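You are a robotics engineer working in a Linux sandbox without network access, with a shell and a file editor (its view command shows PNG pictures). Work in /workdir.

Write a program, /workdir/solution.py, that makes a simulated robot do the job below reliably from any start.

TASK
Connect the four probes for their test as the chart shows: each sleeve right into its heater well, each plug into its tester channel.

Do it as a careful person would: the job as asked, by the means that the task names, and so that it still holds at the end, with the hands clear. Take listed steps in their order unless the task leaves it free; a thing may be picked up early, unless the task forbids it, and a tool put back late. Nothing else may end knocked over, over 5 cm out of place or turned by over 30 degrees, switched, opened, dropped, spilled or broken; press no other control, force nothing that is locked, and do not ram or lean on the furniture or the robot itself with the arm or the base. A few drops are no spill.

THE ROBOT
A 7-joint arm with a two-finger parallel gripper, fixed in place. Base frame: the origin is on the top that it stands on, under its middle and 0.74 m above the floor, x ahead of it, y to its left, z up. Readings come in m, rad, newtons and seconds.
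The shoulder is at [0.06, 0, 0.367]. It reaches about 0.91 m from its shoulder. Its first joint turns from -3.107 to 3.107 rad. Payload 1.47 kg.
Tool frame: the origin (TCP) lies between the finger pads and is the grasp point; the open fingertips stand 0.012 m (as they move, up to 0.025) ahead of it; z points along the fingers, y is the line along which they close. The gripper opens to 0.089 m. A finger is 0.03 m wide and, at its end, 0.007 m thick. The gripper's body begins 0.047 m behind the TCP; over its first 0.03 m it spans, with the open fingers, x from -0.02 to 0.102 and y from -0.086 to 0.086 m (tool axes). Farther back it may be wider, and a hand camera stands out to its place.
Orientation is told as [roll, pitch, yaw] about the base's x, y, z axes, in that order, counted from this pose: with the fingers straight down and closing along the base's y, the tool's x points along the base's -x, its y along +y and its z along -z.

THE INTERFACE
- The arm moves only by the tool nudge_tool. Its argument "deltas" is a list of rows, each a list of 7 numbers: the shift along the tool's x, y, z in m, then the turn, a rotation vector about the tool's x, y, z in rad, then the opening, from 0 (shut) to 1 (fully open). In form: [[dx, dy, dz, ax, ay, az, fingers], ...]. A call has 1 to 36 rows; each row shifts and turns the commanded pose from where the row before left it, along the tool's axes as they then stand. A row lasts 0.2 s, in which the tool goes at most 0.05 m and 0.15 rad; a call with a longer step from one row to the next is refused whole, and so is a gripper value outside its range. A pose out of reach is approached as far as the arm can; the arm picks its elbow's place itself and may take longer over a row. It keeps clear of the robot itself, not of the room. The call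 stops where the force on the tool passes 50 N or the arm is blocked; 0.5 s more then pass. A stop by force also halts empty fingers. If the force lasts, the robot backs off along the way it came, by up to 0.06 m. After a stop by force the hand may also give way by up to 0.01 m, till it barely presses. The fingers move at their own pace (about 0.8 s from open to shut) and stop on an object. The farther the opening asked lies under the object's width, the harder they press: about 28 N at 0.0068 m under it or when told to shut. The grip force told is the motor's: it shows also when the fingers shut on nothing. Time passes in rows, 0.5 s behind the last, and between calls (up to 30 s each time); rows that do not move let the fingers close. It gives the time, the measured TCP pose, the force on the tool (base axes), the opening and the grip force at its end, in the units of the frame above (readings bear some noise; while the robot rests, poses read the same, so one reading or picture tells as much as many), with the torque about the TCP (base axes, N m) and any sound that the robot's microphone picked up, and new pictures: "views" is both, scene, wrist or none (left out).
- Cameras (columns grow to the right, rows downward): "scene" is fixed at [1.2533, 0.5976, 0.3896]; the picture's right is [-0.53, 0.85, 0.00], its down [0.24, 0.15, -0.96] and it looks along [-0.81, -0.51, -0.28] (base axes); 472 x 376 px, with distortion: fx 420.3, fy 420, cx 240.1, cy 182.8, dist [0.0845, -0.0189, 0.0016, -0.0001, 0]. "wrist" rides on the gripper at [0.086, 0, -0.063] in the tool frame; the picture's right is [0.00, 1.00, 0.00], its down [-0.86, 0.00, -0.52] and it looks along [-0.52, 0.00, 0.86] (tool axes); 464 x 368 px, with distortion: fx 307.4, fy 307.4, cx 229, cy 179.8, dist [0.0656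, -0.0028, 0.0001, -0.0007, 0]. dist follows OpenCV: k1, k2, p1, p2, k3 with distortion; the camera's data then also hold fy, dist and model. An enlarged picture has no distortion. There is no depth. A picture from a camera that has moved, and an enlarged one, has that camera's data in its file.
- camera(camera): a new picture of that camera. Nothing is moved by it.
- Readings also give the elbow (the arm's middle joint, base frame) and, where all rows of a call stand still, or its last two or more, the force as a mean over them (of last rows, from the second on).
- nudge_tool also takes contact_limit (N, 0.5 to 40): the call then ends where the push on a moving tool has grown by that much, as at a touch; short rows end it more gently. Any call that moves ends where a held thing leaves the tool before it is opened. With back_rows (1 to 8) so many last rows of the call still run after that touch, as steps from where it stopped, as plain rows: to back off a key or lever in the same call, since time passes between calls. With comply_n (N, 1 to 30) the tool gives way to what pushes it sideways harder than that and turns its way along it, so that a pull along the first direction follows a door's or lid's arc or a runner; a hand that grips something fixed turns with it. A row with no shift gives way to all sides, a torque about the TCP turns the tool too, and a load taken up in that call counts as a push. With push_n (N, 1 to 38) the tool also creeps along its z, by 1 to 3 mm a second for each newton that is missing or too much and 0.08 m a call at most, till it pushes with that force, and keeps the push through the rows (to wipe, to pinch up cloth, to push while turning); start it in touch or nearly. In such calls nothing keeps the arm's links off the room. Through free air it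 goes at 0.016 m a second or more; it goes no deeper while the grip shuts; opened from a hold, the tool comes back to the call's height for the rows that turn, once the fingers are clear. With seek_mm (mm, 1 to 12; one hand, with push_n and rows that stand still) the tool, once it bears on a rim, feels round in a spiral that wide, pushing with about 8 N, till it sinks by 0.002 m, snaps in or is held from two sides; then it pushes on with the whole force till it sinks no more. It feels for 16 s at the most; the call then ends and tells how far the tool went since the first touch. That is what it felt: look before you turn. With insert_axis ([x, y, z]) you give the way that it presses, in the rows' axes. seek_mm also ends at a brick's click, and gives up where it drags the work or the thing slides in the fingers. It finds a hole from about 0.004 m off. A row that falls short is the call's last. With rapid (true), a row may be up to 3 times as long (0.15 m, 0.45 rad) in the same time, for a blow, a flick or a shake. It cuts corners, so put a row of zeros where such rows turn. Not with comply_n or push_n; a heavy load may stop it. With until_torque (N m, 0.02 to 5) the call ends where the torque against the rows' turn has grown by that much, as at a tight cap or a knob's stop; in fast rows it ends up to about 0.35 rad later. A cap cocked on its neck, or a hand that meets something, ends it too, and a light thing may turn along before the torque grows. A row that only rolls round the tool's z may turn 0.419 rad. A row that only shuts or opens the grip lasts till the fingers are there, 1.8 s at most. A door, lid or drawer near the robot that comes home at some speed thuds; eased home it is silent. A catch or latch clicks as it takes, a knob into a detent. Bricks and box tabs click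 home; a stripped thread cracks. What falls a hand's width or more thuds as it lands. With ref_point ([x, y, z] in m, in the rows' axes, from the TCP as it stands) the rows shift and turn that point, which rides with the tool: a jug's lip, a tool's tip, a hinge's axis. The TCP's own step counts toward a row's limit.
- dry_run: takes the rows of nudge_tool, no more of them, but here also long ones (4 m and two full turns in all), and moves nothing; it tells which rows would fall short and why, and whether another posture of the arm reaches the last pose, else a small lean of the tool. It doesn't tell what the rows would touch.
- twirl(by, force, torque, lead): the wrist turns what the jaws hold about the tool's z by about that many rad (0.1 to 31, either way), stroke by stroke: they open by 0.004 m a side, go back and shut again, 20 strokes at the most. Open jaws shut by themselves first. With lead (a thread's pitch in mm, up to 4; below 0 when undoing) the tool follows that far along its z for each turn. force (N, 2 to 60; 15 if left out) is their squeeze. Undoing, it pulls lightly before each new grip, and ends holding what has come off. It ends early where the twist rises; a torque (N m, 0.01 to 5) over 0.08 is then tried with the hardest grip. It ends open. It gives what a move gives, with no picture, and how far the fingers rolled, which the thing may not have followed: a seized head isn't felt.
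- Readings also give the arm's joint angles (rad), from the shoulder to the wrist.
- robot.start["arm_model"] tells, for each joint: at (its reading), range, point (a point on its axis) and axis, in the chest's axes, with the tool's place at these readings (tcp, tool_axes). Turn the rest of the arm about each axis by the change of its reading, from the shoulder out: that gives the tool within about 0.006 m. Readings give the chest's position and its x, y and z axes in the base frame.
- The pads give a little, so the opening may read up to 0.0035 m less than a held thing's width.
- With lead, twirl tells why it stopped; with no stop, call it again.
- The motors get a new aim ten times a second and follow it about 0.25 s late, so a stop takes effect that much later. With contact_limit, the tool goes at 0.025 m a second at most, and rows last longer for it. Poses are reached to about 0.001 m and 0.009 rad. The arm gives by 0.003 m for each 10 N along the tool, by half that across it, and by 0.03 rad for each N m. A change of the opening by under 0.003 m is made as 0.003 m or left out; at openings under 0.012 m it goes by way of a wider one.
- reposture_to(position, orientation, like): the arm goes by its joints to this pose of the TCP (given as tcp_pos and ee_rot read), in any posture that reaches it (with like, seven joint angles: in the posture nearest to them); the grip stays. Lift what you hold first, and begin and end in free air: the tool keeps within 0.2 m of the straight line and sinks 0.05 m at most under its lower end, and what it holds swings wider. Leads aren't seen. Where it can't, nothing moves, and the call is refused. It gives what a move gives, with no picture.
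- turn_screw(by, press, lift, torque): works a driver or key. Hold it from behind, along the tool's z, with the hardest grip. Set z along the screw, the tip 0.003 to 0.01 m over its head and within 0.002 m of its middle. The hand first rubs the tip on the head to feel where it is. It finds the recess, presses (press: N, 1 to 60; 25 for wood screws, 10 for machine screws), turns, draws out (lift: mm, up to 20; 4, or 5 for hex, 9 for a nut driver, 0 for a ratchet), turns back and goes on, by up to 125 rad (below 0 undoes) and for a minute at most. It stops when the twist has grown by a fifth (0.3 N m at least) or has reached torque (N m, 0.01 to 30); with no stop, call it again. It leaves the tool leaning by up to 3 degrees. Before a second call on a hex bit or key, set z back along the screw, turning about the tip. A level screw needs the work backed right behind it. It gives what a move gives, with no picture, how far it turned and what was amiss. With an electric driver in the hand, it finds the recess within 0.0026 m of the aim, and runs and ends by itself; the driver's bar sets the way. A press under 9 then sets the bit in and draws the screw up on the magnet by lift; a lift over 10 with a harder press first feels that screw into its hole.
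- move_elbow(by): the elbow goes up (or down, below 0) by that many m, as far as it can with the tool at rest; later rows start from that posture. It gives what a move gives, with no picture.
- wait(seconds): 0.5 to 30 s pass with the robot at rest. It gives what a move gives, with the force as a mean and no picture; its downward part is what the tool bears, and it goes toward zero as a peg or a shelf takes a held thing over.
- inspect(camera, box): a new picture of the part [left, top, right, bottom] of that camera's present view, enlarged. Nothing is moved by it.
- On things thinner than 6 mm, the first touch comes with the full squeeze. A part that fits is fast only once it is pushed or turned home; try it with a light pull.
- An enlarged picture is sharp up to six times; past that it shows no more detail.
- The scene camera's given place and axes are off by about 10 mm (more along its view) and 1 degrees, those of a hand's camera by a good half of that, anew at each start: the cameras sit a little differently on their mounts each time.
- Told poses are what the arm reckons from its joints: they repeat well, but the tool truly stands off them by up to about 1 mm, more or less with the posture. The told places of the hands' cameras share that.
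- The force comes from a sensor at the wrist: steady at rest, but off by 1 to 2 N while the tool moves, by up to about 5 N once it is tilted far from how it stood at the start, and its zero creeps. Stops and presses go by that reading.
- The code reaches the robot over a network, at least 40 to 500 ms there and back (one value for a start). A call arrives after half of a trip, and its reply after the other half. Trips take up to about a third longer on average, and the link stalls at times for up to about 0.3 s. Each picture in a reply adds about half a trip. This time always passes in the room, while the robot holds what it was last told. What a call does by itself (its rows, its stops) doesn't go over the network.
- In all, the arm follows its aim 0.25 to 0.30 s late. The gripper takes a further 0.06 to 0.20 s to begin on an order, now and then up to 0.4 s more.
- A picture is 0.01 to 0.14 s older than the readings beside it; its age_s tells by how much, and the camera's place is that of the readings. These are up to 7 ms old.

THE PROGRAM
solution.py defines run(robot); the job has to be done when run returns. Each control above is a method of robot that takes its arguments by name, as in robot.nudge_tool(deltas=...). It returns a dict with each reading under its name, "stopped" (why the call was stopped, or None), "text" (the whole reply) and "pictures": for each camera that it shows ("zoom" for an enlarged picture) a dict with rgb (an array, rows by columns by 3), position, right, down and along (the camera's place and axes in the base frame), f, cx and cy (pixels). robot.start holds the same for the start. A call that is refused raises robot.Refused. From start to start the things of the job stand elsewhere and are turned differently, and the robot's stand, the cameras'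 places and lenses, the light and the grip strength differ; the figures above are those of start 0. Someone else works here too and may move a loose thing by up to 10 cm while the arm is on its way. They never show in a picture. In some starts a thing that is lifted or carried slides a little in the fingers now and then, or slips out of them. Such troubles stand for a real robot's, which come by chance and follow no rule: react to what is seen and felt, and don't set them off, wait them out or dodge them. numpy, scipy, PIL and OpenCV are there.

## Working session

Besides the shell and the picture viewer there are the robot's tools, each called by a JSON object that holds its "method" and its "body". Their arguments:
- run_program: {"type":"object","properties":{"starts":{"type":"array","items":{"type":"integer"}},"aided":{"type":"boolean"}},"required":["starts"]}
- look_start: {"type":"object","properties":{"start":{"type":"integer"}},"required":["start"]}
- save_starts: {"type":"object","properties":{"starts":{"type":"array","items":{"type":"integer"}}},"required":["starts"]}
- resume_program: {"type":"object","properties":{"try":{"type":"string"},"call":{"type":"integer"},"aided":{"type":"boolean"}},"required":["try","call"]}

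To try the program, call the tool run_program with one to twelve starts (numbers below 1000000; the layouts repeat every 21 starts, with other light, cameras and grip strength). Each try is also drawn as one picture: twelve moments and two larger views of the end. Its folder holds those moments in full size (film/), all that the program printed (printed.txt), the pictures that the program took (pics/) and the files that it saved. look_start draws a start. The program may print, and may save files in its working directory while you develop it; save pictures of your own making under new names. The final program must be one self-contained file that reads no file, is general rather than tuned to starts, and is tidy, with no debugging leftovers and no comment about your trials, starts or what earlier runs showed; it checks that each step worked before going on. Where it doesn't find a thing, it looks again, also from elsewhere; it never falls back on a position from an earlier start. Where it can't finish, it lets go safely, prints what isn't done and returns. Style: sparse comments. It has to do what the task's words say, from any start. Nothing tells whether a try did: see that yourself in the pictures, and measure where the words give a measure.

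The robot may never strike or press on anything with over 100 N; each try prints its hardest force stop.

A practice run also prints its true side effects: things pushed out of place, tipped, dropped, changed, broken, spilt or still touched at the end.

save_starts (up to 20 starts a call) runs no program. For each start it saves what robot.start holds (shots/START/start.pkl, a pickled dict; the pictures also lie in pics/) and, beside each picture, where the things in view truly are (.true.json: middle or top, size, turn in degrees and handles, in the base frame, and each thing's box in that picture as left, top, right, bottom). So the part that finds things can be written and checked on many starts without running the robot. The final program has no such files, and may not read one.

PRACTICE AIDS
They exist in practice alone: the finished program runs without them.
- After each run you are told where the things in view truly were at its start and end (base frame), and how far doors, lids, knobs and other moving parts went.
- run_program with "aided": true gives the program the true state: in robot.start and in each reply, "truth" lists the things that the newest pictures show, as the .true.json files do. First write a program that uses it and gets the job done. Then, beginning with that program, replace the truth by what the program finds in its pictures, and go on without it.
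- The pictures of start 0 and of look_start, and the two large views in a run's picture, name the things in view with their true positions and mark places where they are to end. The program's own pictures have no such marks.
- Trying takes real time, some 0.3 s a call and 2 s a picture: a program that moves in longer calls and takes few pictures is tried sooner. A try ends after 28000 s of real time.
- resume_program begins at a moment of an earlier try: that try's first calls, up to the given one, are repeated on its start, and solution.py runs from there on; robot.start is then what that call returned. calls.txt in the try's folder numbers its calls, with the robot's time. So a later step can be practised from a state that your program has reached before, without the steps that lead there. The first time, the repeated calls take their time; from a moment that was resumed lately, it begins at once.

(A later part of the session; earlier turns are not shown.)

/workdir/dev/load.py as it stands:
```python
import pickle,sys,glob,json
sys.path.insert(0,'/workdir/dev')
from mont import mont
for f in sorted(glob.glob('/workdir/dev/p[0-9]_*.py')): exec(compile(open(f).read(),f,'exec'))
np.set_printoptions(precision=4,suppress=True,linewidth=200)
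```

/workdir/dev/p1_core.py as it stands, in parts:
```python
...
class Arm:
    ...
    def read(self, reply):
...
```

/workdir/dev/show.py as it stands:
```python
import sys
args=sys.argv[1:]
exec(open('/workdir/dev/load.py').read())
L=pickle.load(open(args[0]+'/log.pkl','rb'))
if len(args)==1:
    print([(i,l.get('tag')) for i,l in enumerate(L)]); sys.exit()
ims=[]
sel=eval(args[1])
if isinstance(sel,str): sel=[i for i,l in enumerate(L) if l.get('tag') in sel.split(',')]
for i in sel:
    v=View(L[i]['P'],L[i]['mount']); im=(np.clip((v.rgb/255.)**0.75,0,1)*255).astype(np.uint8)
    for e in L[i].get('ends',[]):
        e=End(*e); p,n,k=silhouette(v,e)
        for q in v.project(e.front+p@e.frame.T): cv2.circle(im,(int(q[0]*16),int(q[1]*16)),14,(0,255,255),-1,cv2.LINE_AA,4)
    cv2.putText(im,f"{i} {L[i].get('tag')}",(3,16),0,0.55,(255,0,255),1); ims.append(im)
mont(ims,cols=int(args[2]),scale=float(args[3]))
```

{"method": "run_program", "body": {"starts": [1,3,0,2], "aided": true}}

```text
start 1: the program ran to its end; ended at 1065 s after 726 calls; force stops 0; side effects: none; picture: runs/015_start1/film.png
truly, at the start (base frame, m): red probe lead middle [0.438, 0.286, 0.003]; red probe sleeve middle [0.664, 0.264, 0.007], turned 6.0 degrees; red jack plug middle [0.223, 0.308, 0.007], turned 148.0 degrees; blue probe lead middle [0.544, 0.354, 0.003]; blue probe sleeve middle [0.77, 0.349, 0.007], turned -1.0 degrees; blue jack plug middle [0.327, 0.359, 0.007], turned -176.0 degrees; green probe lead middle [0.509, 0.161, 0.003]; green probe sleeve middle [0.734, 0.14, 0.007], turned -2.0 degrees; green jack plug middle [0.293, 0.182, 0.007], turned 172.0 degrees; yellow probe lead middle [0.638, 0.227, 0.003]; yellow probe sleeve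 middle [0.858, 0.177, 0.007], turned -20.0 degrees; yellow jack plug middle [0.426, 0.274, 0.007], turned 173.0 degrees
truly, at the end (base frame, m): red probe lead middle [0.581, 0.204, 0.034]; red probe sleeve middle [0.73, 0.105, 0.045], turned 85.0 degrees; red jack plug middle [0.431, 0.12, 0.044], turned 74.0 degrees; blue probe lead middle [0.603, 0.225, 0.029]; blue probe sleeve middle [0.69, 0.104, 0.045], turned 84.0 degrees; blue jack plug middle [0.51, 0.113, 0.045], turned 72.0 degrees; green probe lead middle [0.521, 0.21, 0.025]; green probe sleeve middle [0.65, 0.104, 0.045], turned 0.0 degrees; green jack plug middle [0.39, 0.113, 0.045], turned 179.0 degrees; yellow probe lead middle [0.54, 0.227, 0.025]; yellow probe sleeve middle [0.61, 0.104, 0.045], turned 180.0 degrees; yellow jack plug middle [0.47, 0.113, 0.045], turned 0.0 degrees; test chart middle [0.487, -0.161, 0.173], turned -179.0 degrees
Not done (too many steps went wrong). Not connected: red plug.

start 3: the program ran to its end; ended at 1631 s after 1144 calls; force stops 0; side effects: none; picture: runs/015_start3/film.png
truly, at the start (base frame, m): red probe lead middle [0.622, 0.204, 0.003]; red probe sleeve middle [0.848, 0.219, 0.007], turned 14.0 degrees; red jack plug middle [0.406, 0.185, 0.007], turned 155.0 degrees; blue probe lead middle [0.484, 0.252, 0.003]; blue probe sleeve middle [0.708, 0.287, 0.007], turned 9.0 degrees; blue jack plug middle [0.27, 0.218, 0.007], turned -166.0 degrees; green probe lead middle [0.612, 0.107, 0.003]; green probe sleeve middle [0.838, 0.111, 0.007], turned 4.0 degrees; green jack plug middle [0.395, 0.103, 0.007], turned 178.0 degrees; yellow probe lead middle [0.476, 0.211, 0.003]; yellow probe sleeve middle [0.698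, 0.246, 0.007], turned 0.0 degrees; yellow jack plug middle [0.265, 0.166, 0.007], turned -162.0 degrees
truly, at the end (base frame, m): red probe lead middle [0.577, 0.149, 0.032]; red probe sleeve middle [0.73, 0.054, 0.045], turned 133.0 degrees; red jack plug middle [0.43, 0.063, 0.045], turned -143.0 degrees; blue probe lead middle [0.609, 0.173, 0.022]; blue probe sleeve middle [0.69, 0.054, 0.045], turned 78.0 degrees; blue jack plug middle [0.51, 0.063, 0.045], turned 129.0 degrees; green probe lead middle [0.538, 0.151, 0.013]; green probe sleeve middle [0.752, 0.114, 0.007], turned 57.0 degrees; green jack plug middle [0.39, 0.063, 0.045], turned 74.0 degrees; yellow probe lead middle [0.532, 0.161, 0.029]; yellow probe sleeve middle [0.61, 0.054, 0.045], turned 56.0 degrees; yellow jack plug middle [0.47, 0.063, 0.045], turned 19.0 degrees; test chart middle [0.512, -0.195, 0.173], turned 174.0 degrees
Not done (too many steps went wrong). Not connected: green sleeve.

start 0: the program ran to its end; ended at 1948 s after 1300 calls; force stops 0; side effects: none; picture: runs/015_start0/film.png
truly, at the start (base frame, m): red probe lead middle [0.436, 0.138, 0.003]; red probe sleeve middle [0.655, 0.08, 0.007], turned 163.0 degrees; red jack plug middle [0.227, 0.193, 0.007], turned 141.0 degrees; blue probe lead middle [0.434, 0.207, 0.003]; blue probe sleeve middle [0.659, 0.183, 0.007], turned -6.0 degrees; blue jack plug middle [0.218, 0.23, 0.007], turned 179.0 degrees; green probe lead middle [0.576, 0.043, 0.003]; green probe sleeve middle [0.8, 0.012, 0.007], turned -2.0 degrees; green jack plug middle [0.361, 0.073, 0.007], turned 163.0 degrees; yellow probe lead middle [0.643, 0.079, 0.003]; yellow probe sleeve middle [0.862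, 0.127, 0.007], turned 10.0 degrees; yellow jack plug middle [0.43, 0.039, 0.007], turned -171.0 degrees
truly, at the end (base frame, m): red probe lead middle [0.526, 0.106, 0.021]; red probe sleeve middle [0.679, 0.026, 0.044], turned 9.0 degrees; red jack plug middle [0.38, 0.013, 0.045], turned 161.0 degrees; blue probe lead middle [0.538, 0.121, 0.024]; blue probe sleeve middle [0.64, 0.004, 0.045], turned 137.0 degrees; blue jack plug middle [0.46, 0.013, 0.045], turned 59.0 degrees; green probe lead middle [0.387, 0.137, 0.018]; green probe sleeve middle [0.328, 0.19, 0.008], turned -126.0 degrees; green jack plug middle [0.34, 0.015, 0.045], turned 177.0 degrees; yellow probe lead middle [0.537, 0.141, 0.026]; yellow probe sleeve middle [0.56, 0.004, 0.045], turned -179.0 degrees; yellow jack plug middle [0.442, 0.048, 0.007], turned -29.0 degrees
Not done (too many steps went wrong). Not connected: red sleeve, green sleeve, yellow plug.

start 2: the program ran to its end; ended at 621 s after 427 calls; force stops 0; side effects: none; picture: runs/015_start2/film.png
truly, at the start (base frame, m): red probe lead middle [0.386, 0.229, 0.003]; red probe sleeve middle [0.609, 0.195, 0.007], turned 4.0 degrees; red jack plug middle [0.172, 0.268, 0.007], turned 142.0 degrees; blue probe lead middle [0.409, 0.319, 0.003]; blue probe sleeve middle [0.635, 0.325, 0.007], turned 2.0 degrees; blue jack plug middle [0.192, 0.314, 0.007], turned -173.0 degrees; green probe lead middle [0.461, 0.181, 0.003]; green probe sleeve middle [0.687, 0.177, 0.007], turned 13.0 degrees; green jack plug middle [0.244, 0.186, 0.007], turned 177.0 degrees; yellow probe lead middle [0.616, 0.24, 0.003]; yellow probe sleeve middle [0.841, 0.235, 0.007], turned -8.0 degrees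; yellow jack plug middle [0.399, 0.243, 0.007], turned -174.0 degrees
truly, at the end (base frame, m): red probe lead middle [0.53, 0.148, 0.029]; red probe sleeve middle [0.68, 0.054, 0.045], turned 97.0 degrees; red jack plug middle [0.38, 0.063, 0.045], turned 146.0 degrees; blue probe lead middle [0.553, 0.174, 0.023]; blue probe sleeve middle [0.64, 0.054, 0.045], turned 58.0 degrees; blue jack plug middle [0.46, 0.063, 0.045], turned 52.0 degrees; green probe lead middle [0.471, 0.158, 0.021]; green probe sleeve middle [0.6, 0.054, 0.045], turned 93.0 degrees; green jack plug middle [0.34, 0.063, 0.045], turned 114.0 degrees; yellow probe lead middle [0.489, 0.175, 0.022]; yellow probe sleeve middle [0.56, 0.054, 0.045], turned 130.0 degrees; yellow jack plug middle [0.42, 0.063, 0.045], turned 101.0 degrees; test chart middle [0.429, -0.185, 0.173], turned -178.0 degrees
truly, parts that move: flat sample box right front ear turns from 90 (shut) to 0 (open) degrees: -0 at the start, -0 to -0 on the way, -0 at the end; flat sample box right side turns from 90 (shut) to 0 (open) degrees: 0 at the start, 0 to 0 on the way, 0 at the end; flat sample box right back ear turns from 90 (shut) to 0 (open) degrees: 0 at the start, 0 to 0 on the way, 0 at the end
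All four probes are connected as the chart shows.
```

```bash
cd /workdir; tail -qn1 runs/015_*/log.txt
```

```text
END 1948.3 272 real 1523 cpu 131 {('green', 'sleeve'): 23, ('yellow', 'plug'): 24, ('red', 'sleeve'): 4}
END 1065.3 133 real 874 cpu 52 {('green', 'sleeve'): 1, ('red', 'plug'): 47}
END 621.0 76 real 563 cpu 28 {}
END 1631.4 299 real 1219 cpu 136 {('green', 'sleeve'): 51}
```

```bash
cd /workdir; grep -v "^  down\|^  gap\|seat" runs/015_start2/log.txt | cut -c1-210 | head -75
```

```text
rms 0.1 10 [-0.006 -0.02   0.005 -0.002  0.004 -0.003] [(array([0.621, 0.055, 0.045]), -1.5707), (array([0.401, 0.056, 0.045]), -1.572)]
chart [0, 1, 2, 3, 2, 0, 3, 1]
chart [0, 1, 2, 3, 2, 0, 3, 1]
 [15] [16]loose rp(165,215,170) bp(185,259,-179) gp(236,131,180) rs(608,141,-5) gs(685,122,4) bs(634,270,4) yp(391,188,178) ys(840,179,-3)
== 60s green sleeve 0 
 [17]  above ('green', 'sleeve') [685.8 176.3] 1 0.85 (0.0281, 0.027, 0.02, 0.0, 0.0) True
 [18]< [0.199 0.703 0.214] tilt 90 >  near [685.8 176.3 6.8] [1.0 -0.9] 0.75 1.0
 [19]< [-0.677  0.79   0.5  ] tilt 90 >  grip True [ 0.673 -0.063  0.   ] 0.0 0.35
  raw [-0.067  0.662 -0.731] 0.5 0.68
 [20]< [-1.2 -0.6 0.3] tilt 90 >  poise [-0.067  0.662 -0.731] -0.0 0.0133 [-0.2  0.  -0.1]
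  hole [-0.1 -0.  -0.3] 0.3
 -1.9:0 -0.7:-0 1.7:-0 4.2:-0 8.1:-0 11.6:1 13.3:3 14.4:6 20.0:4 20.5:6 21.1:8 21.7:11 22.3:13 31.3:6 33.3:7  feed [ 0.318 -0.282] snap 
 [22] [23]loose bp(184,259,-179) rp(165,215,170) gp(244,128,-169) rs(607,139,-9) bs(634,268,-1) yp(390,188,178) ys(840,178,-3)
== 128s green plug 0 
 [24]  above ('green', 'plug') [244.9 183.2] -169 0.71 (0.0281, 0.027, 0.02, 0.0, 0.0) True
 [25]< [0.7 -0.3 1.0] tilt 90 >  near [244.8 183.4 5.9] [-169.7 -0.2] 0.7 1.0
 [26]< [1.5 -0.3 0.5] tilt 90 >  grip True [-0.578 -0.265  0.   ] 0.0 0.61
  raw [0.0 0.5 -1.2] -0.4 0.79
 [27]< [-0.8 -0.4 1.2] tilt 90 >  poise [0.0 0.5 -1.2] -0.0 0.0133 [-0.1  0.  -0.3]
  hole [ 0.   0.  -0.3] 0.3
 -2.8:0 -0.2:0 1.4:0 3.1:2 4.5:3 8.0:2 9.7:8 10.6:13 14.8:9  feed [ 0.494 -0.749] snap 
 [29] [30]loose rp(165,215,170) bp(184,259,-179) rs(608,139,-9) bs(634,268,-1) ys(840,178,-3) yp(391,188,178)
== 187s red sleeve 0 
 [31]  above ('red', 'sleeve') [608.4 194.8] -7 0.84 (0.0281, 0.027, 0.02, 0.0, 0.0) True
 [32]< [-0.39   0.181  0.117] tilt 90 >  near [608.4 194.9 6.9] [-7.5 -0.7] 0.69 1.0
 [33]< [-0.674  0.362  0.499] tilt 90 >  grip True [-0.252  0.109  0.   ] 0.0 0.39
  raw [ 0.161  0.587 -0.246] 0.2 0.74
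 [34]< [-0.43  -0.776  0.649] tilt 90 >  poise [ 0.161  0.587 -0.246] -0.2 0.0133 [-0.1  0.  -0.1]
  hole [-0.1 -0.   0.1] 0.3
 -2.1:0 -0.3:-0 2.0:0 3.8:0 5.3:0 10.2:0 12.5:2 13.7:5 19.3:3 20.3:6 20.8:8 21.1:10 22.0:13 31.0:7 33.7:8  feed [-0.136  0.137] snap 
 [36] [37]loose rp(327,184,175) bp(184,259,-179) ys(840,178,-3) bs(634,268,-1) yp(391,188,178)
== 253s red plug 0 
 [38]  above ('red', 'plug') [328.0 238.8] 175 0.84 (0.0281, 0.027, 0.02, 0.0, 0.0) True
 [39]< [1.1 0.4 0.8] tilt 90 >  near [328.0 238.9 6.1] [175.4 -0.6] 0.67 1.0
 [40]< [1.2 0.6 0.5] tilt 90 >  grip True [-0.796 -0.212  0.   ] 0.0 0.56
  raw [-0.1 0.1 -1.0] -0.1 0.8
 [41]< [-0.5 -0.9 1.1] tilt 91 >  poise [-0.1 0.1 -1.0] 0.3 0.0133 [ 0.   0.3 -0.1]
  hole [ 0.   0.  -0.1] 0.3
 -2.6:0 -0.4:-0 1.4:0 2.9:2 4.6:3 8.1:3 9.3:8 10.2:12 14.7:9  feed [ 0.235 -0.87 ] snap 
 [43] [44]loose bp(185,258,-178) yp(391,189,178) bs(634,268,-1) ys(840,178,-3)
== 314s yellow sleeve 0 
 [45]  lead [0.732 0.242 0.007] -4.0 0.109
  landing [0.701 0.235 0.   ] [-3.8 0.0] room 0.08186716383035644 behind 0.10898097147559377
 [46] [47]loose bp(184,259,-179) bs(634,268,-1) yp(257,194,-167) ys(699,189,7)
== 360s yellow sleeve 0 
 [48]  above ('yellow', 'sleeve') [700.1 243.2] 5 0.82 (0.0281, 0.027, 0.02, 0.0, 0.0) True
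 [49]< [-0.056  0.853  0.297] tilt 90 >  near [700.1 243.1 6.7] [4.7 -0.7] 0.7 0.94
 [50]< [ 0.067 -0.154  0.5  ] tilt 90 >  grip True [-0.395  0.133  0.   ] 0.0 0.42
  raw [-0.0 1.2 -0.8] 0.1 0.65
 [51]< [-0.863 -0.313  0.409] tilt 90 >  poise [-0.0 1.2 -0.8] -0.3 0.0133 [-0.1  0.2 -0.1]
  hole [ 0.3  0.  -0.2] 0.3
 -2.0:0 -0.8:0 1.0:0 2.4:0 5.8:0 9.8:-0 12.1:3 12.9:5 18.6:3 19.4:6 19.8:7 20.5:10 21.1:13 29.9:7 32.5:8  feed [ 0.434 -0.197] snap 
 [53] [54]loose bp(184,259,-178) yp(228,199,-179) bs(634,268,-1)
== 426s yellow plug 0 
 [55]  above ('yellow', 'plug') [227.9 253.9] -178 0.81 (0.0281, 0.027, 0.02, 0.0, 0.0) True
 [56]< [1.0 0.2 0.9] tilt 90 >  near [227.9 254.0 6.1] [-178.0 -0.5] 0.77 1.0
 [57]< [1.7 0.7 0.5] tilt 90 >  grip True [-0.339 -0.086  0.   ] 0.0 0.66
  raw [ 0.162  0.186 -0.858] 0.1 0.81
 [58]< [-0.9 -1.1 1.3] tilt 90 >  poise [ 0.162  0.186 -0.858] 0.2 0.0133 [-0.2  0.  -0.3]
  hole [0. 0. 0.] 0.3
 -2.6:0 -0.1:0 2.0:0 3.0:2 4.7:3 5.9:6 9.0:5 10.1:9 10.9:13 15.2:10  feed [-0.057 -0.743] snap 
 [60] [61]loose bp(185,258,-179) bs(634,268,-1)
== 490s blue sleeve 0 
 [62]  above ('blue', 'sleeve') [634.6 324.2] 1 0.85 (0.0281, 0.027, 0.02, 0.0, 0.0) True
 [63]< [-0.494  0.619 -0.11 ] tilt 90 >  near [634.5 324.4 7.1] [1.5 -0.8] 0.68 1.0
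 [64]< [-1.3 0.2 0.5] tilt 90 >  grip True [ 0.251 -0.001  0.   ] 0.0 0.47
  raw [-0.286  0.724 -0.453] 0.5 0.61
 [65]< [-0.9 -1.0 0.4] tilt 90 >  poise [-0.286  0.724 -0.453] 0.1 0.0133 [-0.2  0.1  0. ]
  hole [-0.1 -0.  -0.2] 0.3
 -2.7:0 0.3:-0 1.6:-0 3.4:-0 5.8:-0 9.7:-0 12.5:2 14.1:5 19.7:3 20.3:6 21.2:9 21.5:10 22.1:13 31.6:7 33.3:8  feed [ 0.334 -0.186] snap 
 [67] [68]loose bp(322,257,162)
== 556s blue plug 0 
 [69]  above ('blue', 'plug') [322.4 311.4] 163 0.83 (0.0281, 0.027, 0.02, 0.0, 0.0) True
 [70]< [1.1 0.4 1.0] tilt 90 >  near [322.4 311.5 6.0] [163.0 -0.1] 0.74 1.0
 [71]< [0.9 0.3 0.5] tilt 90 >  grip True [-0.061 -0.688  0.   ] 0.0 0.66
```

```bash
cd /workdir; grep -n "red plug" runs/015_start1/log.txt | head -3; n=$(grep -n "== .* red plug" runs/015_start1/log.txt | head -1 | cut -d: -f1); sed -n "$n,$((n+32))p" runs/015_start1/log.txt | cut -c1-250; grep -h "seat" runs/015_start2/log.txt | tail -8
```

```text
94:== 612s red plug 0 
107: [68]  seat red plug [-6.7 0.9 -0.2] 0.71 1.0
110:== 693s red plug 0 PROUD
== 612s red plug 0 
 [63]  above ('red', 'plug') [387.1 312.8] 174 0.78 (0.0281, 0.027, 0.02, 0.0, 0.0) True
 [64]< [ 0.538  0.146 -0.186] tilt 90 >  near [387.5 313.0 6.7] [173.4 -3.3] 0.67 1.0
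  down [ 0.225  0.705 -0.128] None [ 0.4  0.3 -0.2]
  gap 0.0132
 [65]< [2.0 0.8 -0.1] tilt 90 >  grip False [-1.4 -0.8 -0.2] -3.6 0.74
  raw [ 0.395 -0.864  0.153] 2.9 0.76
 [66]< [1.7 -0.0 -1.9] tilt 96 >  poise [ 0.395 -0.864  0.153] -0.1 0.0127 [ 0.5  0.2 -0.3]
  hole [-0.3    0.001  0.1  ] 0.3
 -1.9:0 0.4:0 0.6:3 2.1:3 3.0:5 3.5:7 3.9:9  feed [ 0.299 -0.834] NOSNAP 
 [67]  short [0.9 -8.3 0.1] [0.  0.9 0.6] stopped in row 3: it sank and bears again, or is held from t
  seek [0.5 -6.1 -0.6] stopped in row 3: it sank and bears again, or is held from two sides; 
 6.1:-2 6.2:5 6.2:9 6.2:13 6.2:17 6.3:22 6.4:25 6.5:31  feed [ 0.441 -0.384] NOSNAP 
 [68]  seat red plug [-6.7 0.9 -0.2] 0.71 1.0
 [68]  seat green plug [-0.11   0.101 -0.179] 0.6 1.0
 [68]  seat yellow plug [ 0.713  0.078 -0.465] 0.66 1.0
== 693s red plug 0 PROUD
  SETBACK it cannot go into its hole as it is held
 [69]  seat red plug [-6.7 0.8 -0.4] 0.73 1.0
 [69]  seat green plug [-0.29   0.344 -0.21 ] 0.61 1.0
 [69]  seat yellow plug [ 0.469  0.03  -0.068] 0.66 1.0
== 697s red plug 1 PROUD
  SETBACK it cannot go into its hole as it is held
 [70]  seat red plug [-6.8 1.0 -0.2] 0.71 1.0
 [70]  seat green plug [-0.329  0.615 -0.352] 0.59 1.0
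 [70]  seat yellow plug [ 0.327  0.09  -0.049] 0.65 1.0
== 700s red plug 2 PROUD
  SETBACK it cannot go into its hole as it is held
 [71]  seat red plug [-6.8 0.9 -0.3] 0.72 1.0
 [71]  seat green plug [-0.115  0.625 -0.171] 0.61 1.0
 [71]  seat yellow plug [ 0.493  0.069 -0.009] 0.63 1.0
== 704s red plug 3 PROUD
  SETBACK it cannot go into its hole as it is held
 [74]  seat red sleeve [0.52  0.248 0.106] 0.75 1.0
 [74]  seat blue sleeve [ 0.596  0.264 -0.197] 0.56 0.81
 [74]  seat green sleeve [ 0.53   0.001 -0.261] 0.76 1.0
 [74]  seat yellow sleeve [ 0.342 -0.142  0.098] 0.81 1.0
 [75]  seat red plug [ 0.644  0.455 -0.385] 0.72 1.0
 [75]  seat blue plug [ 0.238  0.656 -0.122] 0.55 1.0
 [75]  seat green plug [ 0.549  0.194 -0.335] 0.62 0.98
 [75]  seat yellow plug [ 0.296  0.341 -0.095] 0.65 1.0
```

```bash
cd /workdir; n=$(grep -n "== 612s" runs/015_start1/trace.txt | cut -d: -f1); sed -n "$n,$((n+16))p" runs/015_start1/trace.txt | cut -c1-150; echo; grep -v "^  down\|^  gap\|seat\|raw\|hole\|near\|grip\|poise" runs/015_start3/log.txt | sed 's/ [-0-9.:]* *[-0-9.: ]*  feed/ feed/' | cut -c1-170 | sed -n '4,62p'
```

```text
== 612s red plug 0 
-1.9:0 [-0.5 1.9 0.2] [0. 0. 0.] [0. 0. 0.] [-0.6 6.9 -2.7] 0 0.0127 None
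0.4:0 [-0.33  -0.42  -0.006] [ 0.1  0.2 -0.2] [-0.041  0.012 -0.014] [4.3 -2.0 -1.2] 0 0.0127 None
0.6:3 [-0.148 -0.619 -0.127] [1.2 2.7 -1.8] [ 0.013  0.023 -0.012] [-0.7 -1.0 1.6] 0 0.0127 None
2.1:3 [0.3 -2.1 -0.9] [0.2 3.2 -2.3] [ 0.008 -0.046  0.013] [-0.7 0.0 1.5] 0 0.0127 None
3.0:5 [0.4 -3.0 -0.7] [0.2 5.4 -1.1] [-0.004 -0.016  0.003] [1.3 -1.0 3.6] 0 0.0127 None
3.5:7 [0.5 -3.5 -0.6] [-0.6 7.3 -1.1] [-0.021 -0.032  0.01 ] [2.3 0.0 5.5] 0 0.0127 None
3.9:9 [0.3 -3.9 -0.8] [-0.2 9.1 -0.3] [ 0.021 -0.044  0.018] [2.3 -2.0 -3.2] 0 0.0127 None
6.1:-2 [0.6 -6.1 -0.5] [1.4 -2.0 0.4] [ 0.043  0.038 -0.036] [13.4 11.8 -2.5] 0 0.0127 None
6.2:5 [0.6 -6.2 -0.5] [-1.0 5.1 0.0] [ 0.018  0.02  -0.026] [11.4 8.9 0.0] 0 0.0127 None
6.2:9 [0.6 -6.2 -0.5] [0.0 9.1 -1.4] [ 0.001  0.04  -0.041] [16.3 2.0 6.1] 0 0.0127 None
6.2:13 [0.6 -6.2 -0.6] [-1.3 12.9 -0.7] [ 0.102  0.004 -0.049] [6.3 2.0 6.1] 0 0.0127 None
6.2:17 [0.4 -6.2 -0.4] [-2.2 17.4 -0.7] [0.011 0.046 0.088] [8.1 0.0 8.5] 0 0.0127 None
6.3:22 [0.4 -6.3 -0.4] [-2.0 22.3 -2.2] [ 0.01  -0.021 -0.003] [15.1 -4.9 8.4] 0 0.0127 None
6.4:25 [0.4 -6.4 -0.5] [-2.0 25.5 -1.4] [0.036 0.05  0.041] [10.1 0.0 5.6] 0 0.0127 None
6.5:31 [0.4 -6.5 -0.4] [-2.4 30.6 -3.1] [ 0.071 -0.029  0.019] [8.1 -3.9 7.3] 0 0.0127 None
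== 693s red plug 0 PROUD

 [13] [14]loose rp(399,129,-173) bp(263,161,-171) gp(388,48,-178) rs(847,164,2) gs(837,55,-1) bs(707,233,11) yp(259,108,-162) ys(697,190,9)
== 53s green sleeve 0 
  SETBACK no free stretch of its lead is in reach
 [16] [17]loose rp(399,129,-173) bp(264,161,-171) rs(848,164,2) gp(388,47,-179) bs(707,232,11) gs(837,55,-0) yp(259,108,-163) ys(698,190,8)
== 70s green sleeve 1 
  SETBACK no free stretch of its lead is in reach
 [19] [20]loose rp(399,128,-173) gp(387,47,-179) bp(263,161,-172) bs(708,233,11) gs(837,55,-1) yp(259,107,-162) rs(847,165,6) ys(698,190,9)
== 85s green sleeve 2 
  SETBACK no free stretch of its lead is in reach
 [22] [23]loose rp(398,129,-173) gp(387,47,-179) bp(263,161,-171) gs(837,55,-2) rs(847,165,5) bs(707,233,11) yp(259,107,-160) ys(697,192,12)
== 101s yellow sleeve 0 
 [24]  above ('yellow', 'sleeve') [698.2 246.0] 11 0.81 (0.0281, 0.027, 0.02, 0.0, 0.0) True
 feed [ 0.596 -0.361] snap 
 [29] [30]loose rp(399,129,-173) gp(388,47,-179) bp(263,161,-171) gs(837,55,-1) rs(847,164,1) bs(707,233,11) yp(259,108,-164)
== 170s yellow plug 0 
 [31]  above ('yellow', 'plug') [258.5 163.6] -166 0.8 (0.0281, 0.027, 0.02, 0.0, 0.0) True
 feed [0.6 -1.3] snap 
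 [36] [37]loose rp(399,128,-173) gp(388,47,-179) bp(263,160,-170) bs(707,233,11) rs(847,164,1) gs(837,55,-1)
== 235s blue sleeve 0 
 [38]  above ('blue', 'sleeve') [707.9 286.6] 9 0.83 (0.0281, 0.027, 0.02, 0.0, 0.0) True
 feed [ 0.434 -0.019] snap 
 [43] [44]loose bp(351,177,-174) rp(399,130,-173) rs(848,164,1) gs(837,55,-1) gp(388,48,-178)
== 306s blue plug 0 
 [45]  above ('blue', 'plug') [351.9 232.6] -174 0.83 (0.0281, 0.027, 0.02, 0.0, 0.0) True
 feed [ 0.149 -0.767] snap 
 [50] [51]loose rp(398,129,-173) gp(387,47,-179) rs(847,164,1) gs(837,56,-1)
== 369s red sleeve 0 
 [52]  lead [0.742 0.209 0.007] 8.0 0.106
  landing [0.676 0.28  0.   ] [8.0 0.0] room 0.040732045033472664 behind 0.10562488779648206
 [53] [54]loose gs(837,56,-1) gp(388,47,-179) rp(265,68,-149) rs(678,211,-2)
== 418s red sleeve 0 
 [55]  above ('red', 'sleeve') [678.7 264.6] -4 0.83 (0.0281, 0.027, 0.02, 0.0, 0.0) True
 feed [ 0.383 -0.24 ] snap 
 [61] [62]loose rp(382,133,-161) gp(387,47,-179) gs(837,56,-1)
== 488s red plug 0 
 [63]  above ('red', 'plug') [382.7 188.7] -161 0.81 (0.0281, 0.027, 0.02, 0.0, 0.0) True
 feed [ 0.111 -0.488] snap 
 [68] [69]loose gp(388,47,-179) gs(837,55,-1)
== 544s green sleeve 3 
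  SETBACK no free stretch of its lead is in reach
 [71] [72]loose gp(388,47,-179) gs(837,55,-1)
== 559s green sleeve 4 
  SETBACK no free stretch of its lead is in reach
 [74] [75]loose gp(387,47,-179) gs(837,55,-1)
== 573s green sleeve 5 
  SETBACK no free stretch of its lead is in reach
 [77] [78]loose gp(388,47,-179) gs(837,55,-1)
== 589s green sleeve 6 
  SETBACK no free stretch of its lead is in reach
 [80] [81]loose gp(388,47,-179) gs(837,55,-1)
== 605s green sleeve 7 
  SETBACK no free stretch of its lead is in reach
 [83] [84]loose gp(388,47,-179) gs(837,55,-1)
== 618s green sleeve 8 
  SETBACK no free stretch of its lead is in reach
 [86] [87]loose gp(388,47,-180) gs(837,55,-1)
== 634s green sleeve 9 
  SETBACK no free stretch of its lead is in reach
 [89] [90]loose gp(387,47,-179) gs(837,55,-0)
```

```bash
cd /workdir; grep -v "^  down\|^  gap\|seat\|raw\|hole\|near\|grip\|poise" runs/015_start0/log.txt | sed 's/ [-0-9.:]* *[-0-9.: ]*  feed/ feed/' | cut -c1-170 | sed -n '4,110p'
```

```text
 [15] [16]loose rp(219,190,166) gp(353,69,173) bp(210,226,174) bs(657,177,-8) gs(797,7,-10) yp(422,33,-171) rs(653,74,-18) ys(859,122,13)
== 60s green sleeve 0 
  SETBACK no view from above
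 [18] [19]loose rp(219,190,166) gp(353,69,173) bp(210,226,174) yp(422,33,-171) rs(652,74,-18) bs(656,177,-8) gs(797,7,-10) ys(859,121,9)
== 74s green sleeve 1 
  SETBACK no view from above
 [21] [22]loose rp(219,190,166) bp(210,226,174) yp(422,33,-171) rs(653,74,-18) gp(353,69,173) bs(657,179,-4) gs(797,6,-10) ys(860,121,9)
== 90s green sleeve 2 
  SETBACK no view from above
 [24] [25]loose rp(219,190,166) bp(210,226,174) gp(352,69,173) rs(653,74,-18) bs(657,179,-3) yp(422,33,-172) gs(797,6,-11) ys(859,122,13)
== 104s yellow sleeve 0 
 [26]  lead [0.764 0.111 0.007] 10.0 0.096
  landing [0.729 0.14  0.   ] [-5.1 -15.0] room 0.03744359953745398 behind 0.09638523308000087
 [27] [28]loose rp(196,192,171) bp(210,226,174) gp(353,69,174) bs(657,179,-4) yp(415,28,161) rs(623,56,-25) ys(750,160,4) gs(798,9,-5)
== 150s yellow sleeve 0 
 [29]  above ('yellow', 'sleeve') [750.8 163.6] 2 0.55 (0.0281, 0.027, 0.02, 0.0, 0.0) True
 feed [0.249 0.049] NOSNAP 
 [33]  short [-1.2 -6.5 1.2] [0.3 1.2 0.1] stopped in row 3: it sank and bears again, or is held from t
  seek [-0.6 -3.5 1.0] stopped in row 3: it sank and bears again, or is held from two sides; 
 feed [-0.4 3.2] snap 
 [35] [36]loose rp(196,192,172) gp(352,69,173) bp(210,226,174) bs(656,177,-8) gs(797,6,-10) yp(420,39,161) rs(622,54,-27)
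== 240s yellow plug 0 
 [37]  above ('yellow', 'plug') [418.3 43.2] 161 0.77 None False
 [38]  lead [0.584 0.108 0.007] 150.0 0.176
  landing [0.579 0.14  0.   ] [150.1 0.0] room 0.040760648321967484 behind 0.17614086906231985
  short [-46.7 1.5 -7.5] [-3.5 -3.1 -1.9] stopped in row 8: the force on the tool changed by as much a
  SETBACK its lead is caught
 [40] [41]loose rp(196,192,172) gp(353,69,173) bp(210,227,174) gs(797,7,-10) bs(657,177,-8) yp(430,31,165) rs(614,46,-33)
== 286s yellow plug 1 
 [42]  above ('yellow', 'plug') [429.1 35.2] 166 0.75 None False
 [43]  lead [0.579 0.102 0.007] -115.0 0.163
  landing [0.729 0.095 0.   ] [-25.3 90.0] room 0.06106798092017854 behind 0.1625710460893282
  SETBACK the fingers did not close on it
 [45] [46]loose rp(196,192,171) gp(352,69,173) bp(210,226,174) gs(798,6,-10) bs(657,177,-8) yp(431,31,166) rs(615,46,-33)
== 324s yellow plug 2 
 [47]  above ('yellow', 'plug') [428.9 35.2] 166 0.74 None False
 [48]  lead [0.578 0.101 0.007] -113.0 0.162
  landing [0.714 0.095 0.   ] [-22.6 90.0] room 0.0632841206051266 behind 0.16193212668402737
  SETBACK the fingers did not close on it
 [50] [51]loose rp(196,192,172) bp(210,226,174) bs(657,177,-8) gp(352,69,173) gs(797,6,-10) yp(431,31,165) rs(615,45,-34)
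== 360s yellow plug 3 
 [52]  above ('yellow', 'plug') [429.0 35.2] 166 0.74 None False
 [53]  lead [0.574 0.101 0.007] -115.0 0.158
  landing [0.714 0.11  0.   ] [-25.4 90.0] room 0.04796752467139152 behind 0.1579058956748949
  SETBACK the fingers did not close on it
 [55] [56]loose gp(352,69,173) rp(196,192,171) bp(210,226,174) gs(798,6,-10) yp(430,31,166) bs(656,177,-8) rs(614,46,-34)
== 398s yellow plug 4 
 [57]  above ('yellow', 'plug') [428.8 35.3] 166 0.75 None False
 [58]  lead [0.579 0.102 0.007] -113.0 0.164
  landing [0.729 0.095 0.   ] [-23.3 90.0] room 0.06232873849301169 behind 0.16362620494205482
  SETBACK the fingers did not close on it
 [60] [61]loose gp(352,69,173) rp(196,192,172) bp(210,226,174) gs(797,7,-10) bs(656,177,-8) rs(615,46,-32) yp(430,31,166)
== 436s yellow plug 5 
 [62]  above ('yellow', 'plug') [429.2 35.4] 166 0.75 None False
 [63]  lead [0.578 0.102 0.007] -115.0 0.162
  landing [0.714 0.095 0.   ] [-24.7 90.0] room 0.06251270657346267 behind 0.1623603013785844
  SETBACK the fingers did not close on it
 [65] [66]loose rp(196,192,172) gp(353,69,174) gs(797,6,-10) bp(210,226,174) bs(656,176,-8) yp(430,31,165) rs(614,46,-33)
== 474s yellow plug 6 
 [67]  above ('yellow', 'plug') [428.8 35.3] 166 0.75 None False
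 [68]  lead [0.575 0.107 0.007] -118.0 0.162
  landing [0.729 0.11  0.   ] [-28.1 90.0] room 0.04318337326598461 behind 0.1616554779843178
  SETBACK the fingers did not close on it
 [70] [71]loose rp(196,192,172) bp(210,226,174) gp(353,69,173) bs(656,177,-8) gs(797,6,-10) yp(430,31,166) rs(614,45,-34)
== 508s yellow plug 7 
 [72]  above ('yellow', 'plug') [429.1 35.3] 166 0.75 None False
 [73]  lead [0.574 0.108 0.007] -119.0 0.161
  landing [0.714 0.095 0.   ] [-28.6 90.0] room 0.0600543593463768 behind 0.16124650901817997
  SETBACK the fingers did not close on it
 [75] [76]loose rp(196,192,172) bp(210,226,174) gp(353,69,173) bs(657,177,-8) gs(798,6,-10) yp(430,31,166) rs(615,46,-33)
== 541s yellow plug 8 
 [77]  above ('yellow', 'plug') [428.9 35.1] 166 0.75 None False
 [78]  lead [0.572 0.102 0.007] -115.0 0.157
  landing [0.729 0.095 0.   ] [-25.3 90.0] room 0.06088778284414571 behind 0.1566868253342337
  SETBACK the fingers did not close on it
 [80] [81]loose bp(210,226,174) rp(196,192,171) gp(353,69,173) gs(797,6,-10) bs(656,179,-4) yp(430,31,165) rs(614,45,-33)
== 577s red sleeve 0 
 [82]  above ('red', 'sleeve') [613.8 50.4] -33 0.5 None False
 [83]  lead [0.54  0.094 0.007] -22.0 0.086
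  landing [0.504 0.095 0.   ] [-22.4 0.0] room 0.03604336341280825 behind 0.08613011724441563
 [84] [85]loose bp(210,226,174) gp(353,69,173) rp(123,174,-155) gs(797,6,-11) rs(501,73,-50) bs(657,177,-8) yp(430,31,166)
== 626s red sleeve 0 
 [86]  above ('red', 'sleeve') [500.4 76.8] -50 0.82 (0.0281, 0.027, 0.02, 0.0, 0.0) True
 feed [ 0.435 -0.467] NOSNAP 
== 692s red sleeve 1 PROUD
== 696s red sleeve 2 PROUD
== 698s red sleeve 3 PROUD
 [94] [95]loose rp(322,184,-180) gp(352,69,173) bp(210,226,174) bs(657,177,-8) gs(797,7,-11) yp(430,31,165)
== 709s red plug 0 
 [96]  above ('red', 'plug') [322.3 187.3] -179 0.8 (0.0281, 0.02, 0.02, 0.0, 0.0) True
 feed [ 0.149 -0.103] snap 
 [101] [102]loose bp(210,226,174) gp(352,69,173) bs(656,177,-8) gs(797,6,-11) yp(430,30,166)
== 764s blue sleeve 0 
 [103]  above ('blue', 'sleeve') [656.8 182.4] -6 0.8 (0.0281, 0.027, 0.02, 0.0, 0.0) True
 feed [ 0.084 -0.129] snap 
 [108] [109]loose bp(306,223,170) gp(353,69,173) gs(797,6,-11) yp(430,31,164)
== 827s blue plug 0 
 [110]  above ('blue', 'plug') [306.0 225.8] 171 0.79 (0.0281, 0.027, 0.02, 0.0, 0.0) True
 feed [0.1 1.0] snap 
 [115] [116]loose gp(352,69,173) gs(797,6,-11) yp(430,31,165)
== 892s yellow plug 9 
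 [117]  above ('yellow', 'plug') [428.6 35.4] 166 0.53 None False
 [118]  lead [0.572 0.083 0.007] -103.0 0.152
  landing [0.369 0.169 0.   ] [-192.9 -90.0] room 0.05138820084927791 behind 0.15244749172592864
  SETBACK the fingers did not close on it
 [120] [121]loose gp(352,69,173) gs(797,6,-11) yp(429,31,165)
== 924s yellow plug 10 
```

```bash
cd /workdir; python3 dev/show.py runs/015_start0 "[15,16,32,33,42,43,89,90,91]" 3 1.0; cp /tmp/m.png /tmp/a.png; n=$(grep -n "== 150s" runs/015_start0/log.txt | cut -d: -f1); sed -n "$n,$((n+14))p" runs/015_start0/log.txt | cut -c1-250;  n=$(grep -n "== 626s" runs/015_start0/log.txt | cut -d: -f1); sed -n "$n,$((n+14))p" runs/015_start0/log.txt | cut -c1-290; n=$(grep -n "== 626s" runs/015_start0/trace.txt | cut -d: -f1); sed -n "$((n+5)),$((n+22))p" runs/015_start0/trace.txt | cut -c1-150
```

```text
== 150s yellow sleeve 0 
 [29]  above ('yellow', 'sleeve') [750.8 163.6] 2 0.55 (0.0281, 0.027, 0.02, 0.0, 0.0) True
 [30]< [1.6 1.2 -0.6] tilt 90 >  near [750.5 163.7 9.7] [2.4 -1.5] 0.48 1.0
  down [-0.19   0.512  0.696] None [0.1 0.  0.3]
  gap 0.0132
 [31]< [4.9 0.7 -0.1] tilt 90 >  grip False [-3.5 -0.5 -5.6] -8.4 0.48
  raw [0.8 0.2 1.7] 2.3 0.63
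 [32]< [3.2 0.8 -2.5] tilt 98 >  poise [0.8 0.2 1.7] 0.0 0.0132 [0.3 0.  0.6]
  hole [-0.1 -0.   0.5] 0.21
 -3.4:0 -3.4:2 -3.4:5 -3.4:7 -3.4:9  feed [0.249 0.049] NOSNAP 
 [33]  short [-1.2 -6.5 1.2] [0.3 1.2 0.1] stopped in row 3: it sank and bears again, or is held from t
  seek [-0.6 -3.5 1.0] stopped in row 3: it sank and bears again, or is held from two sides; 
 3.4:-9 3.4:-6 3.5:-3 3.5:-1 3.6:1 3.7:3 3.8:5 4.0:7 4.3:10 4.7:13 5.2:16 5.6:19 6.4:22 7.5:23 25.8:6 30.3:4  feed [-0.4 3.2] snap 
 [34]  seat yellow sleeve [ 0.205  0.422 -0.159] 0.77 1.0
 [35] [36]loose rp(196,192,172) gp(352,69,173) bp(210,226,174) bs(656,177,-8) gs(797,6,-10) yp(420,39,161) rs(622,54,-27)
== 626s red sleeve 0 
 [86]  above ('red', 'sleeve') [500.4 76.8] -50 0.82 (0.0281, 0.027, 0.02, 0.0, 0.0) True
 [87]< [1.6 1.3 -0.3] tilt 89 >  near [500.3 77.2 7.5] [-50.2 -4.8] 0.65 1.0
  down [ 0.035 -0.573  0.372] None [0.2 0.1 0.5]
  gap 0.0132
 [88]< [2.2 0.9 0.3] tilt 88 >  grip False [-0.5 -0.6 -1.4] -6.5 0.67
  raw [1.5 0.3 1.0] 2.1 0.7
 [89]< [ 0.414  0.57  -0.773] tilt 95 >  poise [1.5 0.3 1.0] -0.2 0.0132 [0.4 0.3 0.5]
  hole [-0.2   -0.001  0.2  ] 0.3
 -2.1:0 0.2:-0 0.5:2 1.4:4 6.3:0 6.6:4 6.9:6 7.3:8 7.6:11 7.7:14 7.9:16 8.6:19 8.7:21 8.9:23 9.4:26 9.6:28 9.9:31  feed [ 0.435 -0.467] NOSNAP 
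 [90]  seat red sleeve [-22.4 -0.4 -0.4] 0.77 1.0
 [90]  seat yellow sleeve [0.298 0.377 0.097] 0.73 1.0
== 692s red sleeve 1 PROUD
  SETBACK it cannot go into its hole as it is held
 [91]  seat red sleeve [-22.8 -0.3 -0.5] 0.77 1.0
6.3:0 [0.6 -6.3 -0.5] [0.1 0.2 -1.2] [0.033 0.012 0.015] [-3.8 -0.0 0.4] 0 0.0127 None
6.6:4 [0.7 -6.6 -0.6] [-0.7 3.8 -0.1] [ 0.027 -0.003  0.027] [0.2 -2.0 1.9] 0 0.0127 None
6.9:6 [0.3 -6.9 -0.8] [-0.1 5.9 -0.6] [ 0.031 -0.002  0.017] [4.1 4.9 -0.6] 0 0.0127 None
7.3:8 [0.3 -7.3 -0.8] [0.4 8.3 -1.0] [0.035 0.027 0.009] [9.1 3.0 2.8] 0 0.0127 None
7.6:11 [0.4 -7.6 -0.7] [-0.6 10.8 0.2] [0.084 0.009 0.022] [5.2 0.0 1.4] 0 0.0127 None
7.7:14 [0.4 -7.7 -0.8] [-0.8 14.1 0.5] [0.078 0.005 0.009] [6.5 -3.9 4.3] 0 0.0127 None
7.9:16 [0.5 -7.9 -0.8] [-1.1 16.0 0.6] [ 0.086 -0.     0.012] [7.9 -3.9 6.3] 0 0.0127 None
8.6:19 [0.5 -8.6 -0.4] [-0.8 19.2 0.0] [ 0.155 -0.005  0.017] [8.1 -0.9 5.6] 0 0.0127 None
8.7:21 [0.5 -8.7 -0.5] [-1.4 21.3 0.3] [0.137 0.004 0.015] [9.3 -1.9 7.9] 0 0.0127 None
8.9:23 [0.6 -8.9 -0.5] [-1.1 23.2 -0.1] [0.171 0.019 0.018] [7.0 5.0 2.4] 0 0.0127 None
9.4:26 [0.6 -9.4 -0.5] [-0.9 25.5 -0.1] [0.193 0.023 0.014] [6.6 3.0 4.8] 0 0.0127 None
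9.6:28 [0.5 -9.6 -0.5] [0.5 28.3 -1.3] [ 0.251 -0.011 -0.002] [1.7 -1.9 5.8] 0 0.0127 None
9.9:31 [0.4 -9.9 -0.5] [-2.0 31.3 1.2] [0.258 0.012 0.026] [-2.1 0.1 5.4] 0 0.0127 None
== 692s red sleeve 1 PROUD
== 696s red sleeve 2 PROUD
== 698s red sleeve 3 PROUD
== 709s red plug 0 
-2.9:0 [0.0 2.9 0.2] [0. 0. 0.] [0. 0. 0.] [-1.1 -2.0 -0.5] 0 0.0132 None
```

View /tmp/a.png

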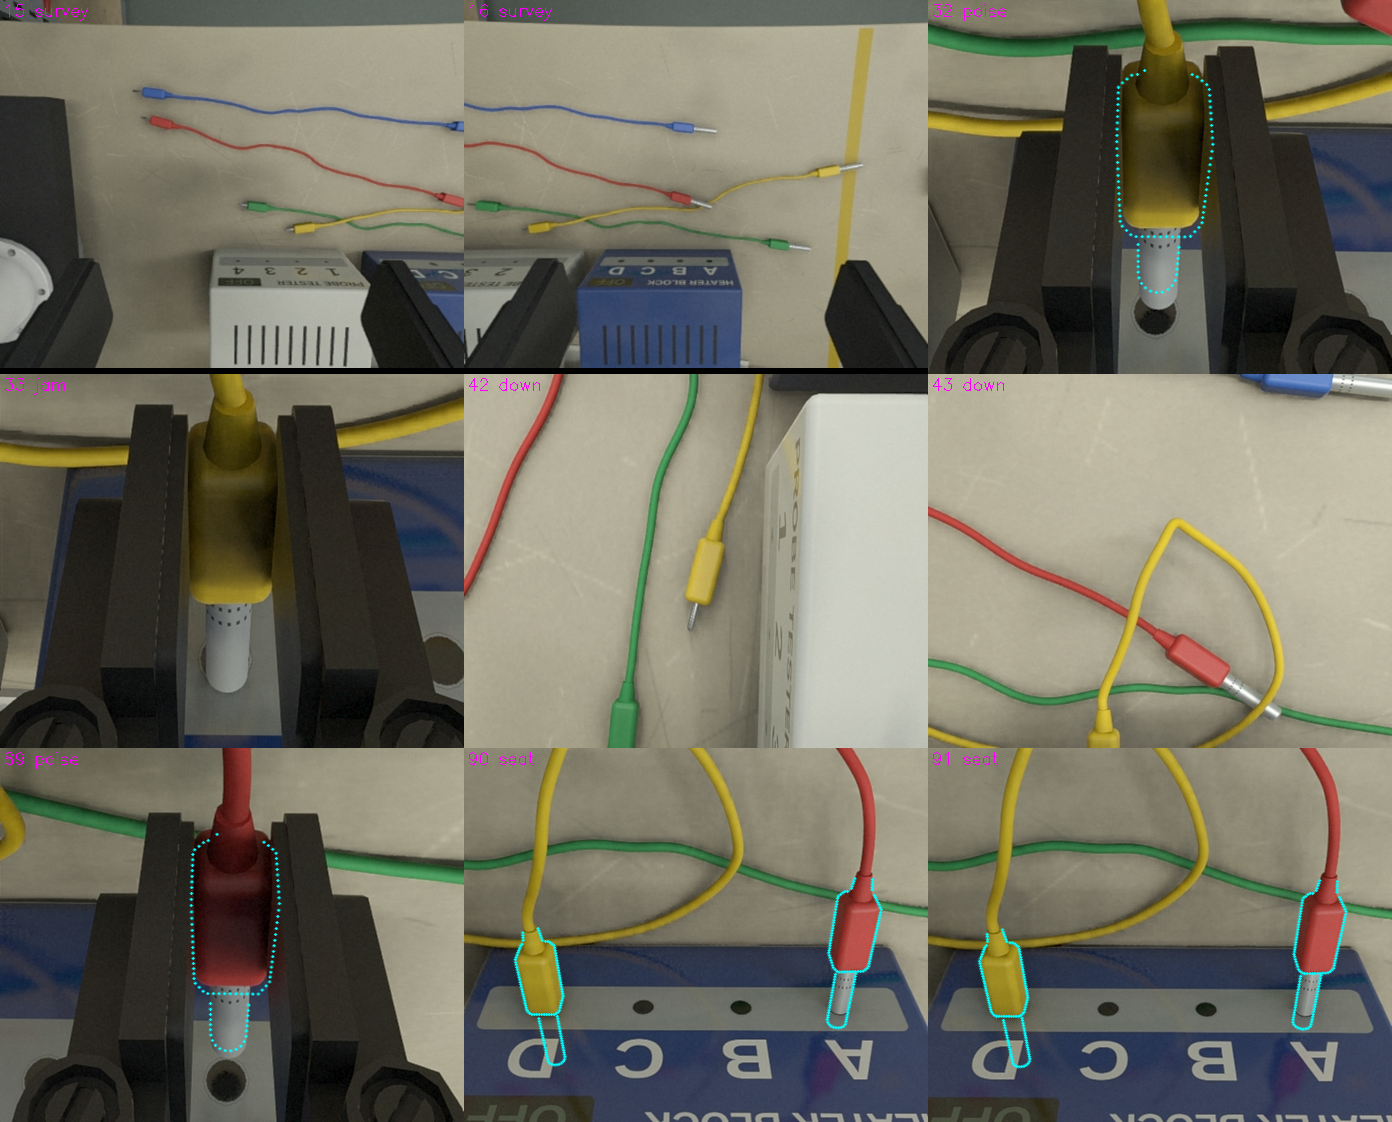

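```bash
cd /workdir; cat > /tmp/t.py <<'EOF'
import json,glob,numpy as np
for s in range(21):
    T={}
    for f in glob.glob(f'shots/{s}/**/*.true.json',recursive=True):
        d=json.load(open(f)); d=d if isinstance(d,list) else d.get('things',d)
        for t in d: T[t['name']]=t
    if s==0: print(list(T))
    import os
    log=[f for f in glob.glob(f'runs/0*_start{s}/log.txt')]
    txt=''.join(open(f).read() for f in sorted(log))
    import re
    m=re.findall(r'array\(\[\s*([-0-9.]+)\s*,\s*([-0-9.]+)\s*,\s*0\.04',txt)
    if not m: print(s,'?'); continue
    face=float(m[-1][1]); hx=max(float(m[-1][0]),float(m[-2][0]))
    rows=[]
    for c in ('red','blue','green','yellow'):
        a,b=T.get(c+' probe sleeve'),T.get(c+' jack plug')
        if a and b: rows.append((round((b['centre'][0]-hx)*1000),round((b['centre'][1]-face)*1000),round((a['centre'][0]-hx)*1000),round((a['centre'][1]-face)*1000),round(np.hypot(a['centre'][0]-0.08,a['centre'][1]),2)))
    print(s,round(hx,2),round(face,3),*[f"P{r[0]},{r[1]} S{r[2]},{r[3]} r{r[4]} |" for r in sorted(rows,key=lambda r:min(r[1],r[3]))[:3]])
EOF
python3 /tmp/t.py
```

```text
['red probe lead', 'red probe sleeve', 'red jack plug', 'blue probe lead', 'blue probe sleeve', 'blue jack plug', 'green probe lead', 'green probe sleeve', 'green jack plug', 'yellow probe lead', 'yellow probe sleeve', 'yellow jack plug']
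0 0.62 0.005 P-258,68 S181,7 r0.72 | P-189,34 S243,122 r0.79 | P-392,188 S36,75 r0.58 |
1 0.67 0.106 P-377,76 S64,34 r0.67 | P-244,168 S188,71 r0.8 | P-447,202 S-6,158 r0.64 |
2 0.62 0.056 P-377,130 S66,121 r0.63 | P-449,212 S-12,139 r0.56 | P-222,187 S220,179 r0.8 |
3 0.67 0.055 P-276,48 S167,56 r0.77 | P-406,111 S27,191 r0.67 | P-265,130 S177,164 r0.8 |
4 ?
5 ?
6 ?
7 ?
8 ?
9 ?
10 ?
11 ?
12 0.62 0.156 P-229,28 S209,99 r0.79 | P-448,49 S-6,32 r0.56 | P-349,171 S91,223 r0.73 |
13 0.62 0.007 P-209,45 S218,153 r0.77 | P-315,54 S96,212 r0.67 | P-236,164 S200,94 r0.75 |
14 0.67 -0.044 P-254,83 S188,112 r0.78 | P-414,112 S27,154 r0.63 | P-304,199 S137,149 r0.73 |
15 0.67 0.104 P-274,143 S161,61 r0.77 | P-436,120 S7,100 r0.63 | P-414,204 S28,226 r0.7 |
16 0.57 0.055 P-418,127 S5,68 r0.51 | P-366,83 S74,120 r0.59 | P-261,123 S164,90 r0.67 |Traceback (most recent call last):
  File "/tmp/t.py", line 14, in <module>
    face=float(m[-1][1]); hx=max(float(m[-1][0]),float(m[-2][0]))
                                                       ~^^^^
IndexError: list index out of range
```

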